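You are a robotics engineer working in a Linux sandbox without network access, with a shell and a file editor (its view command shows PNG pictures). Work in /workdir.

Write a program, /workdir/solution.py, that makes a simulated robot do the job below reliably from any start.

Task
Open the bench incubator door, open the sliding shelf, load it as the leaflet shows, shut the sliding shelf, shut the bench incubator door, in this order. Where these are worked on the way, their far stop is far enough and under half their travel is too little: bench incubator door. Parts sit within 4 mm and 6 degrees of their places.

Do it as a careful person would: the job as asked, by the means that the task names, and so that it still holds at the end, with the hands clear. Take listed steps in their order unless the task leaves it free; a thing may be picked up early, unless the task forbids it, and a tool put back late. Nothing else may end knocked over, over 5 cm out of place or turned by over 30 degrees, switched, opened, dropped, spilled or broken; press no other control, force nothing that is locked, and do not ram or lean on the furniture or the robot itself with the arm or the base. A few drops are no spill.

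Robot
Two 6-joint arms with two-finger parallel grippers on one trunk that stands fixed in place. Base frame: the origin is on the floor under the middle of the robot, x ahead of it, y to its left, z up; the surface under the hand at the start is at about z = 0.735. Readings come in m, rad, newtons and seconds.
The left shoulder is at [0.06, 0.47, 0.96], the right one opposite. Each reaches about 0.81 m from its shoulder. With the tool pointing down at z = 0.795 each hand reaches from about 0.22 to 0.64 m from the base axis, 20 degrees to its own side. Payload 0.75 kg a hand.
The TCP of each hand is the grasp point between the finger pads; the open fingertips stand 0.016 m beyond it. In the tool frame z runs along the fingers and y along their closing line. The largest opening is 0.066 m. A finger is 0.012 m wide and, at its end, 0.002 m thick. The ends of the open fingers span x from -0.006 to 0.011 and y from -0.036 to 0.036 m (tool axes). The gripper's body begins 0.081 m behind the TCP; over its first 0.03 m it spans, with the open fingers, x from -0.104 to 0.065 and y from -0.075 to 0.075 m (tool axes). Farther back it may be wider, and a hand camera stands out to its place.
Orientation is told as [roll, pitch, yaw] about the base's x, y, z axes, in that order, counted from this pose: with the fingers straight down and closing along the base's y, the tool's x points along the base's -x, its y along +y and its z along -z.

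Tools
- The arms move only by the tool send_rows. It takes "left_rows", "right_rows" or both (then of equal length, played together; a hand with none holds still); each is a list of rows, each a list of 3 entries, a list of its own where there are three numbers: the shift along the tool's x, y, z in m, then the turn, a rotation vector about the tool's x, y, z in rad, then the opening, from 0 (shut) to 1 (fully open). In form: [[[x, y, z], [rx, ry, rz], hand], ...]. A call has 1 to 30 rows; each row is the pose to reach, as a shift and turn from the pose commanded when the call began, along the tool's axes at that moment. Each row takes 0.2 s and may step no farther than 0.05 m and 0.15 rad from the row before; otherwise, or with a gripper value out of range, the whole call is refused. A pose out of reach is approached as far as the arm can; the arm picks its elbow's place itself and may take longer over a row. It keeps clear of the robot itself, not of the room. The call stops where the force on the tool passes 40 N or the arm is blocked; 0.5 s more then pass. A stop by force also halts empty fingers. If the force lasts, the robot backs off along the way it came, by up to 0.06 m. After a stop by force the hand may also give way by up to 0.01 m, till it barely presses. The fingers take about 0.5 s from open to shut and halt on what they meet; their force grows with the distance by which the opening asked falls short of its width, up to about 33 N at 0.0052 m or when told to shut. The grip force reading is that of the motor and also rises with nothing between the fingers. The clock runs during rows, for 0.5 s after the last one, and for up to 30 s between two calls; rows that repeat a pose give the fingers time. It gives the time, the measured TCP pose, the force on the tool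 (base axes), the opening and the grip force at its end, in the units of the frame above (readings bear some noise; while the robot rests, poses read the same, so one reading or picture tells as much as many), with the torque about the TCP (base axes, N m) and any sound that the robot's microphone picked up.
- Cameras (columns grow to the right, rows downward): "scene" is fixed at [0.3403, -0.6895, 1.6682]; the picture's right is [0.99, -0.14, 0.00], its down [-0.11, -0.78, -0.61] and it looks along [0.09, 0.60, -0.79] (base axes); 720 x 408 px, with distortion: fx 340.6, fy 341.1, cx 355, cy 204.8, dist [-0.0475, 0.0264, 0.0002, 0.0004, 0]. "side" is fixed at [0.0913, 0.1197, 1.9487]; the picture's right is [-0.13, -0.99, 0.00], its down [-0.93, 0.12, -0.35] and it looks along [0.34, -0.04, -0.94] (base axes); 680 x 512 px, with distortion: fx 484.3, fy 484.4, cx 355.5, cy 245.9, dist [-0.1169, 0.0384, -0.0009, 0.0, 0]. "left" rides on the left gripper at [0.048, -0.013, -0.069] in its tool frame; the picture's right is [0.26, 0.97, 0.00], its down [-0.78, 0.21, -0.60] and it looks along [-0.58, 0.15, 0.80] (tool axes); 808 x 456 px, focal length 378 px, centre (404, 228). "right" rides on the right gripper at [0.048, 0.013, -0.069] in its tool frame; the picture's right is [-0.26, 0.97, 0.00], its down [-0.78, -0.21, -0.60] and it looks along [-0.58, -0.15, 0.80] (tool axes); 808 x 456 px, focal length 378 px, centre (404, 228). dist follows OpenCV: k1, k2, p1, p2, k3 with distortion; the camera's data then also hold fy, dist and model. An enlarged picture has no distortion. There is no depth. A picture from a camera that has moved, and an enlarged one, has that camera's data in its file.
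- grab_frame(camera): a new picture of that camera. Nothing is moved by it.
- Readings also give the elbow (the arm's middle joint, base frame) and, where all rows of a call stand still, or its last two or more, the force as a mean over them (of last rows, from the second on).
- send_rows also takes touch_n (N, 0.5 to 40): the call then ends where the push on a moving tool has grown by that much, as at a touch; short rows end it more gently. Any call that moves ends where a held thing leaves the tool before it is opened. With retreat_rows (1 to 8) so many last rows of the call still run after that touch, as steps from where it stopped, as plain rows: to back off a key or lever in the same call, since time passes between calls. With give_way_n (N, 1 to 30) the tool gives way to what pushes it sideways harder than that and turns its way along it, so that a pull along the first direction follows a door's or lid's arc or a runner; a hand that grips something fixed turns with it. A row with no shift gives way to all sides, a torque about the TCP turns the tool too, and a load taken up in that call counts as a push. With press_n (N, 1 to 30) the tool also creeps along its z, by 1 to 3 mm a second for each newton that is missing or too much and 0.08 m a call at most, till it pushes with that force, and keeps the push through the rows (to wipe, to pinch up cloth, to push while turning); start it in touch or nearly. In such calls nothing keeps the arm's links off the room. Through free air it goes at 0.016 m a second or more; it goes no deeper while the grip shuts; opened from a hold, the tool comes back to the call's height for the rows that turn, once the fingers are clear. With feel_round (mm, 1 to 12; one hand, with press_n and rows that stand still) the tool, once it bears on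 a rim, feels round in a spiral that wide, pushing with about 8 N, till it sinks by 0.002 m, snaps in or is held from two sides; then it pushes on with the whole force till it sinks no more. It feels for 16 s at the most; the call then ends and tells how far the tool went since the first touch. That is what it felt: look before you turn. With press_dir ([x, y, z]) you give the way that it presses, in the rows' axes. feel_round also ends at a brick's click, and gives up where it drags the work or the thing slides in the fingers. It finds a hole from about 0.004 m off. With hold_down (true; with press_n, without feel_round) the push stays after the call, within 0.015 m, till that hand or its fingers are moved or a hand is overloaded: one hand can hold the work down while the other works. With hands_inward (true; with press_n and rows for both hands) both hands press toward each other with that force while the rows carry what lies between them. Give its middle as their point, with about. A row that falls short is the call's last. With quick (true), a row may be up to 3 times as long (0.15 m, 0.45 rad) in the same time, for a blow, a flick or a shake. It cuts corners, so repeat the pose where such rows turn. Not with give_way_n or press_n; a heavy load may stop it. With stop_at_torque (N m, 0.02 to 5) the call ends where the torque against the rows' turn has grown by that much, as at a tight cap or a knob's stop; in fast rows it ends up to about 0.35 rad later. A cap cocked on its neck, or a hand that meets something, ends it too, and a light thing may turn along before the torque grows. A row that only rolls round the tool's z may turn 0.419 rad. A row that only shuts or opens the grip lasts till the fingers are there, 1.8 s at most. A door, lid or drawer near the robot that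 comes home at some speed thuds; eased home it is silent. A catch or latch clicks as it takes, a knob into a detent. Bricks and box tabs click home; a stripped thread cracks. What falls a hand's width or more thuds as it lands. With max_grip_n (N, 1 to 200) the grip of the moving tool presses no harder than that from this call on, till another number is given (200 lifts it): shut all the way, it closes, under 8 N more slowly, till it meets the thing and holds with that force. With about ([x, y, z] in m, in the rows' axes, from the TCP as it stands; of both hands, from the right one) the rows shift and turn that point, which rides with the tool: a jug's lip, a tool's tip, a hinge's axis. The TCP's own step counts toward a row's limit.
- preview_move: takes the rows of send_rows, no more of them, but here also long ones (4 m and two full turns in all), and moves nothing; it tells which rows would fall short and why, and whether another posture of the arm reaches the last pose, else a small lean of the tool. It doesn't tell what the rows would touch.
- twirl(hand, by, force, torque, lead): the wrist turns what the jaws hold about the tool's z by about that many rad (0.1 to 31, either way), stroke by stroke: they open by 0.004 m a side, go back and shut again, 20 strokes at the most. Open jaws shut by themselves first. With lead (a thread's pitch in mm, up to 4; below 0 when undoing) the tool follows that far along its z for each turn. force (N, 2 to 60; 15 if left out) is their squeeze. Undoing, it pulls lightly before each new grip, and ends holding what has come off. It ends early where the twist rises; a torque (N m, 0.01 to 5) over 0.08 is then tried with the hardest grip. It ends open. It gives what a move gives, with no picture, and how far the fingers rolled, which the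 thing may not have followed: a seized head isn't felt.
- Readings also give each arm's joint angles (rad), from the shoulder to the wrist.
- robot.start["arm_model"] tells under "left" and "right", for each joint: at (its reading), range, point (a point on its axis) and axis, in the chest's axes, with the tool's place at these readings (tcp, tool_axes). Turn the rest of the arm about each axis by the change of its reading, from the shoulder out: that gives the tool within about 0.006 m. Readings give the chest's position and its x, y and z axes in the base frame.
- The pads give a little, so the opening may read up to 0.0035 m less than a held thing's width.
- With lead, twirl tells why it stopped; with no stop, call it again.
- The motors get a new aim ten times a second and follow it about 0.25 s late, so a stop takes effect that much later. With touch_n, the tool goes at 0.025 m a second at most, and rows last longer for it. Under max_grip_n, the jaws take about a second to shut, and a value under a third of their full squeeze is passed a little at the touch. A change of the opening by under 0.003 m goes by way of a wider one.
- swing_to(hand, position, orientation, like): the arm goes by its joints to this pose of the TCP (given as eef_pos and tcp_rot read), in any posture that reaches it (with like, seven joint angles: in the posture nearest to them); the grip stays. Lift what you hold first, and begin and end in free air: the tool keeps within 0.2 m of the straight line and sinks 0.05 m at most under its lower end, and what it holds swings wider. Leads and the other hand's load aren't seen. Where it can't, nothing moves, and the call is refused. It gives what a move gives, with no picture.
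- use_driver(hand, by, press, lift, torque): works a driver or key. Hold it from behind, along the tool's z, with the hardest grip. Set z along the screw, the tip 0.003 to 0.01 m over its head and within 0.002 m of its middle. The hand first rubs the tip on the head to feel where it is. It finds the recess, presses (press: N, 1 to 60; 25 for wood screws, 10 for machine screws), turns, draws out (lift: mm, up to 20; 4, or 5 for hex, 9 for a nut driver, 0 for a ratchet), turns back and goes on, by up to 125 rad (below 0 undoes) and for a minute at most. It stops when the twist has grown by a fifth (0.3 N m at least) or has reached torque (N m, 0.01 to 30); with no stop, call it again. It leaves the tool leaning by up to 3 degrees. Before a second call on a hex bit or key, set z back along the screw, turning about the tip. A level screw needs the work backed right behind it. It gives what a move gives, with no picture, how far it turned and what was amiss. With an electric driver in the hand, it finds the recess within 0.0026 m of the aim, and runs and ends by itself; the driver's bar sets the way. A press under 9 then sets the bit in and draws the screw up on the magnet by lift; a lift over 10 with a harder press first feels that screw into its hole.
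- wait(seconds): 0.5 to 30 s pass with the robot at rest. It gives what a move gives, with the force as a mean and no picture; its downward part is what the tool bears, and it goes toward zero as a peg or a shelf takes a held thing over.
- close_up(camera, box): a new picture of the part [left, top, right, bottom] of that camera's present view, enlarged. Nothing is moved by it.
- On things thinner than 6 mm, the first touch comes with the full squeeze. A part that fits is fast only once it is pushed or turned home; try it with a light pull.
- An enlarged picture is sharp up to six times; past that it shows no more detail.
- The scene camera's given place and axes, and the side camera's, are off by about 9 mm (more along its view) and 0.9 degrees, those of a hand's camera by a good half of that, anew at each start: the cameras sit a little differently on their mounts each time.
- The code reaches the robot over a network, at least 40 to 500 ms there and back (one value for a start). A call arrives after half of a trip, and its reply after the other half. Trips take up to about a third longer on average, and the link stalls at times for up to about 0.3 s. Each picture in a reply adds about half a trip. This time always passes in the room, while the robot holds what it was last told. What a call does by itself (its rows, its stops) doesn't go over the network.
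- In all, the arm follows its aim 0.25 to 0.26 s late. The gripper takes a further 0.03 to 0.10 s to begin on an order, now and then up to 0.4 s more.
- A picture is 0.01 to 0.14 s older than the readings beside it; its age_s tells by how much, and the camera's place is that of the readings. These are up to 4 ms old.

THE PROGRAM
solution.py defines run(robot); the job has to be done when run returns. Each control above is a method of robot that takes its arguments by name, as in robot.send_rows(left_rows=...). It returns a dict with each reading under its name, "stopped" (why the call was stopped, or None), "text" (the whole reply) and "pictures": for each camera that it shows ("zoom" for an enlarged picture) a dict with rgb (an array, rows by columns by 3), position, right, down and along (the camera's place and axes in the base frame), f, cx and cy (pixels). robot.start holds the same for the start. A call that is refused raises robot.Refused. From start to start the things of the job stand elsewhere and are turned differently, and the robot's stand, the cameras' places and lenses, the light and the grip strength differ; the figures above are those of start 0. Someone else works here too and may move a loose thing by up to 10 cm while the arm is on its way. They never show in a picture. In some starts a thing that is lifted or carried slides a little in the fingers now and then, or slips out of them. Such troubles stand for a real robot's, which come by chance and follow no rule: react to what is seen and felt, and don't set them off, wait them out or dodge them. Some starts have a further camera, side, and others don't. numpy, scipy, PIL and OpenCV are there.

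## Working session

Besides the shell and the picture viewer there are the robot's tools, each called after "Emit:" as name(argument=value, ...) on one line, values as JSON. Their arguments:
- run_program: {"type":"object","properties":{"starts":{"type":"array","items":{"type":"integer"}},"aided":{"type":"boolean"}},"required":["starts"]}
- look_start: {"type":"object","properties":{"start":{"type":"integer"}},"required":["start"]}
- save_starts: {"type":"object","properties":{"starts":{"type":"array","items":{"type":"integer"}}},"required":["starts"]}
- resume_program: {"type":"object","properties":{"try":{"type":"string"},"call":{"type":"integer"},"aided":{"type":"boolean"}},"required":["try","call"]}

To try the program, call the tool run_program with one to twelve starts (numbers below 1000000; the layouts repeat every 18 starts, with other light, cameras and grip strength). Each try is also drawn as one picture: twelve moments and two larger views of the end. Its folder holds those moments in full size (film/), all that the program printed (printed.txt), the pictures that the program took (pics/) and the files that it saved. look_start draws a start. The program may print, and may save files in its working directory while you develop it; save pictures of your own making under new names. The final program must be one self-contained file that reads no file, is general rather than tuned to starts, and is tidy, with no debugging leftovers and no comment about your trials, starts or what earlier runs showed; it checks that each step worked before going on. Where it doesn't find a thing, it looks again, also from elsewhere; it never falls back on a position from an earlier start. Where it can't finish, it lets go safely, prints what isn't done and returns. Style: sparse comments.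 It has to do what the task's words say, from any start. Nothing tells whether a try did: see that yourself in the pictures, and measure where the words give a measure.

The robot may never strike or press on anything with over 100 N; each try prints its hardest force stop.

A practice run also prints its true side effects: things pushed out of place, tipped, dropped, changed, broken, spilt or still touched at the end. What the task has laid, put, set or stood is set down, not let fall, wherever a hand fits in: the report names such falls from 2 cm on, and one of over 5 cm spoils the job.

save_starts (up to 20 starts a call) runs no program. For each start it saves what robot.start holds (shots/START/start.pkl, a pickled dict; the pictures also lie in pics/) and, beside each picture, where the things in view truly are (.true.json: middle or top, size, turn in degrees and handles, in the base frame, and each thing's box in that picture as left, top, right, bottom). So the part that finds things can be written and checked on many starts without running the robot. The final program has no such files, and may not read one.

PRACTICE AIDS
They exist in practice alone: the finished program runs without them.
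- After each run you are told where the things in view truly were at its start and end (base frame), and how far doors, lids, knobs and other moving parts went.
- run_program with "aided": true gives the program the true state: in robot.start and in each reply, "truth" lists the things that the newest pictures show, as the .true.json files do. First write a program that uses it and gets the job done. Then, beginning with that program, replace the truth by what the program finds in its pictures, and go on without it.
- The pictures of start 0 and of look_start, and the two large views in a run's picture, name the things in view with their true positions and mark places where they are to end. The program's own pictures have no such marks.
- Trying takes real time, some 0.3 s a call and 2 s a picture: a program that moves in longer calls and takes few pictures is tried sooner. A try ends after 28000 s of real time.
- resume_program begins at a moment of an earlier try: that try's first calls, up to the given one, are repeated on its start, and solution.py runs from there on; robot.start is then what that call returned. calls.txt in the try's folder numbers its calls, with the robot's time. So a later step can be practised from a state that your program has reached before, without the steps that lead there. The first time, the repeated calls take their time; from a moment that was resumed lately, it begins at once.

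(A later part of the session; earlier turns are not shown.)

View /workdir/v/around.png

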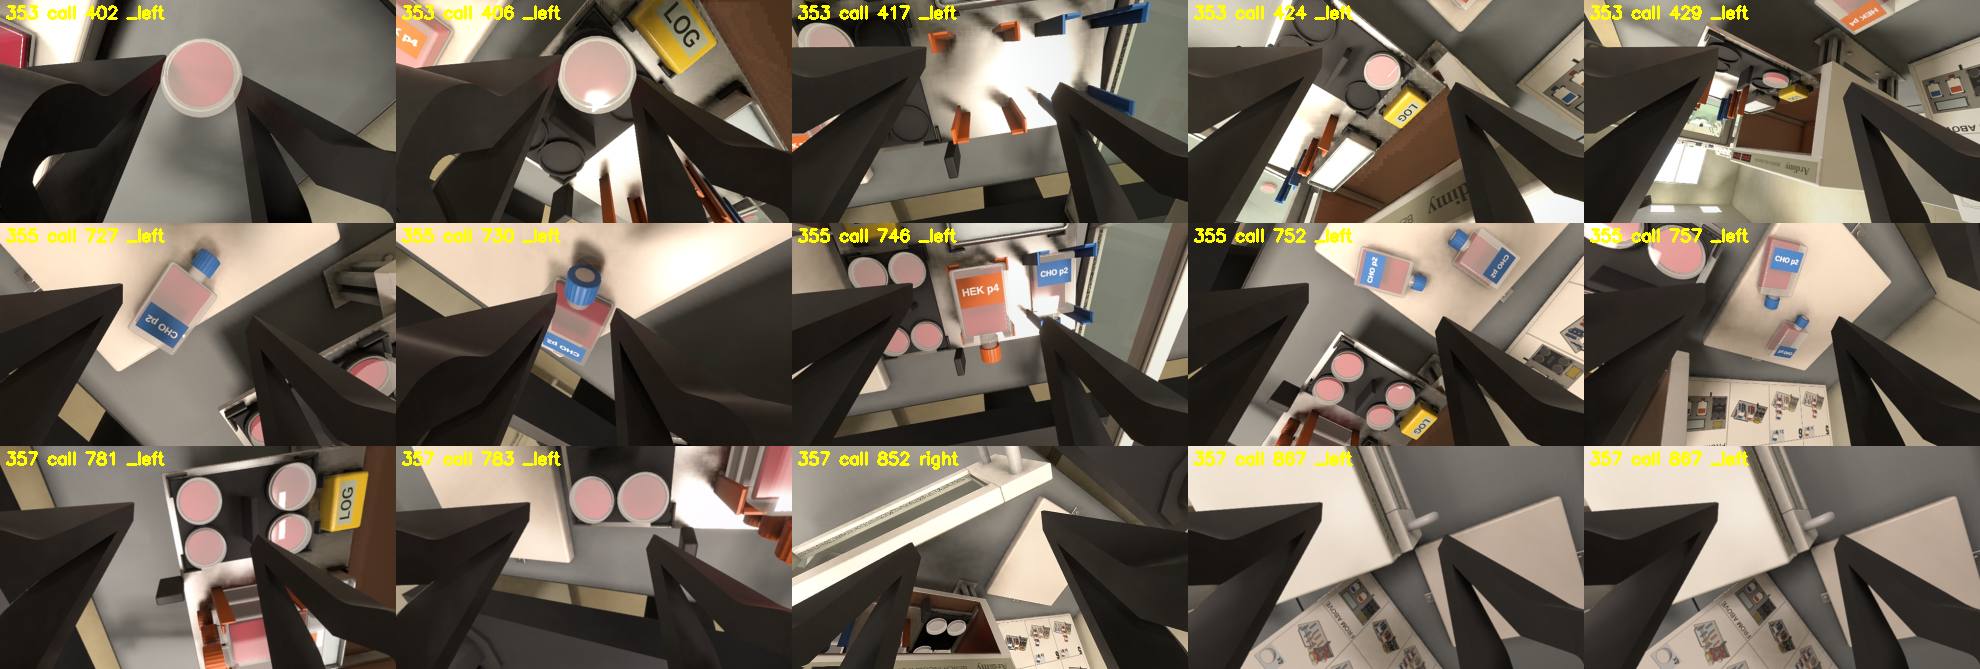

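View /workdir/v/all_043_start354.png

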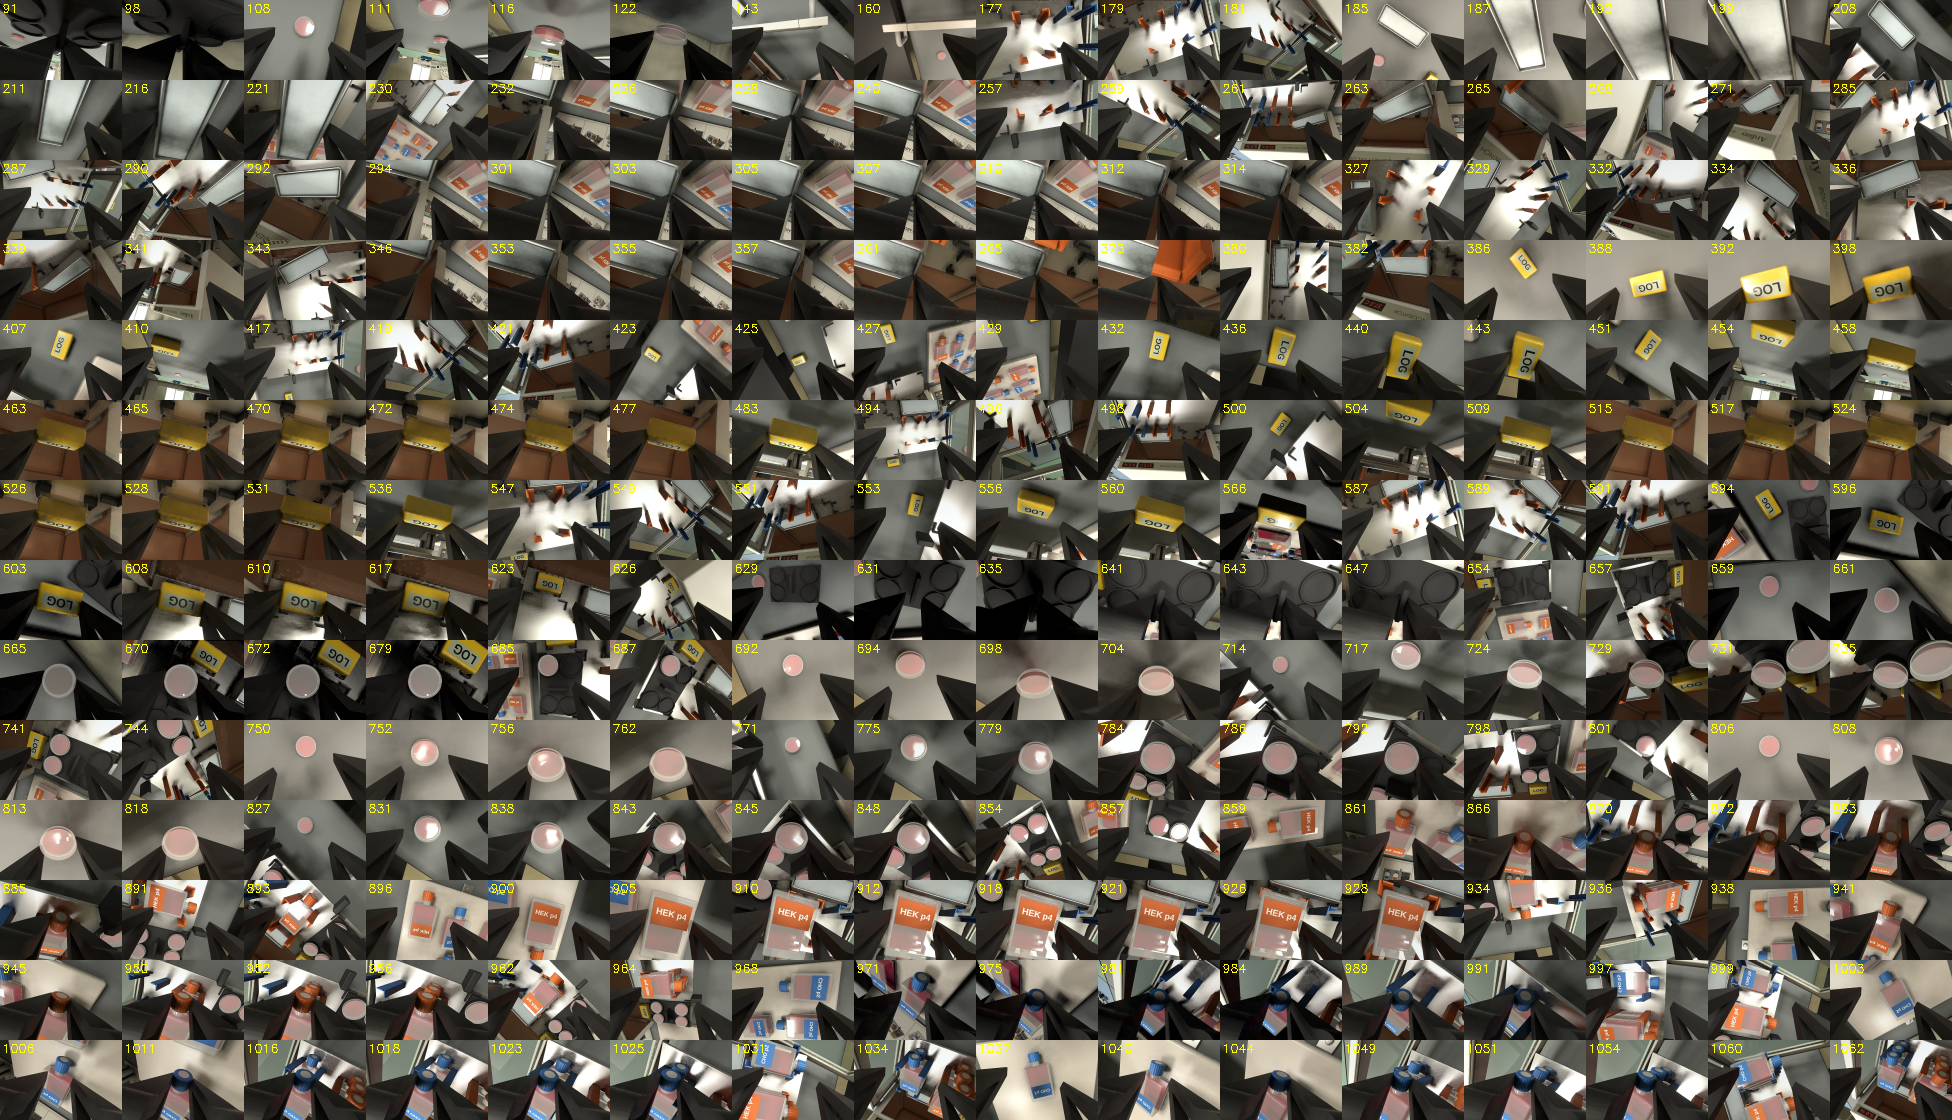

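View /workdir/v/all_043_start356.png

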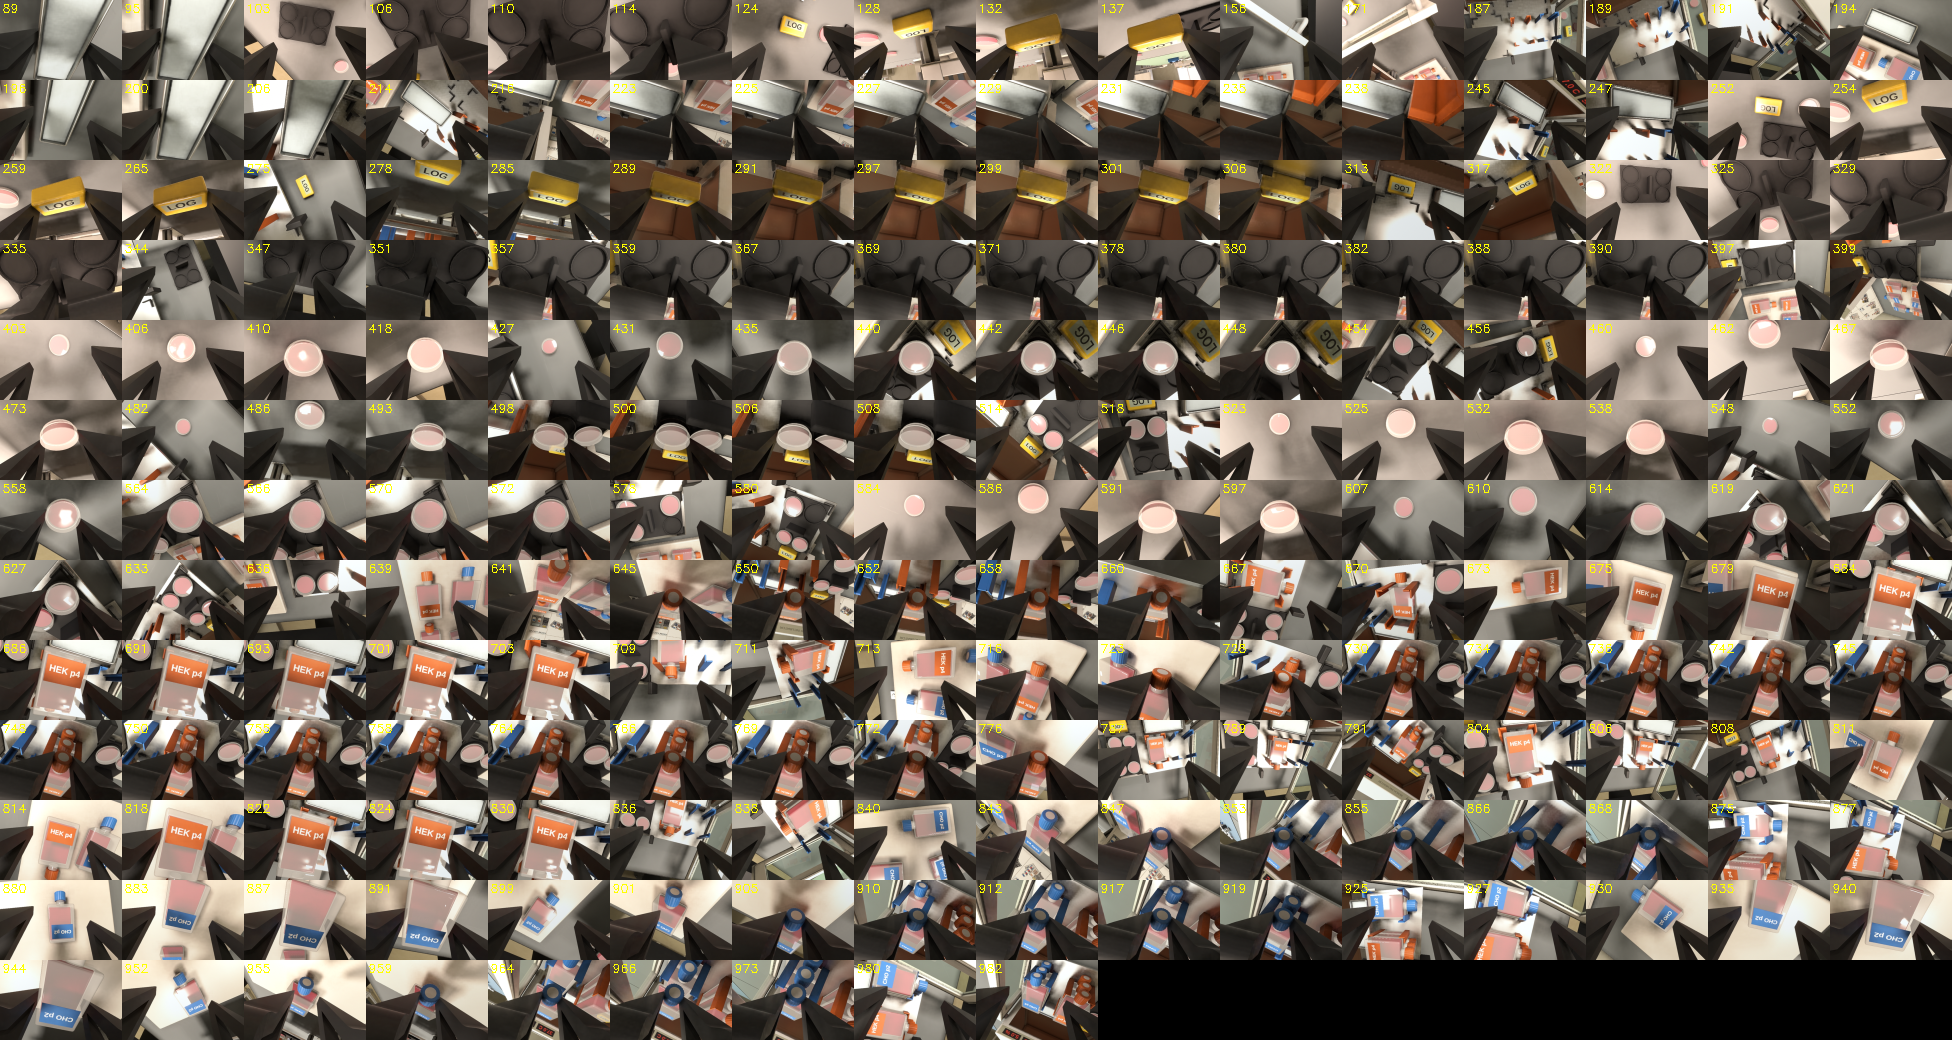

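```bash
cd /workdir; cmp solution.py runs/043_start358/solution.py && cmp solution.py exp/final_043.py && echo "same as tested"; python3 -m pyflakes solution.py 2>&1 | head; grep -n "print(\|open(\|truth\|pickle\|dbg\|DEV" solution.py | grep -v "reopen\|in_the_open"; grep -n "#" solution.py | grep -v -- "-----"
```

```text
same as tested
python3.13: No module named pyflakes
2109:            print(f"Stopped while {name}: {mishap}. Not done:", ", ".join(name for name, _ in steps[number:]))
628:# Likely errors of an arm: six joint offsets, then its camera's shift and turn on the mount.
788:# The robot's platform and the table; then, in the incubator's frame, the wall and the leaflet's stand.
1000:    # A dish's lid may glare white, which on the table still tells it by its lightness.
```

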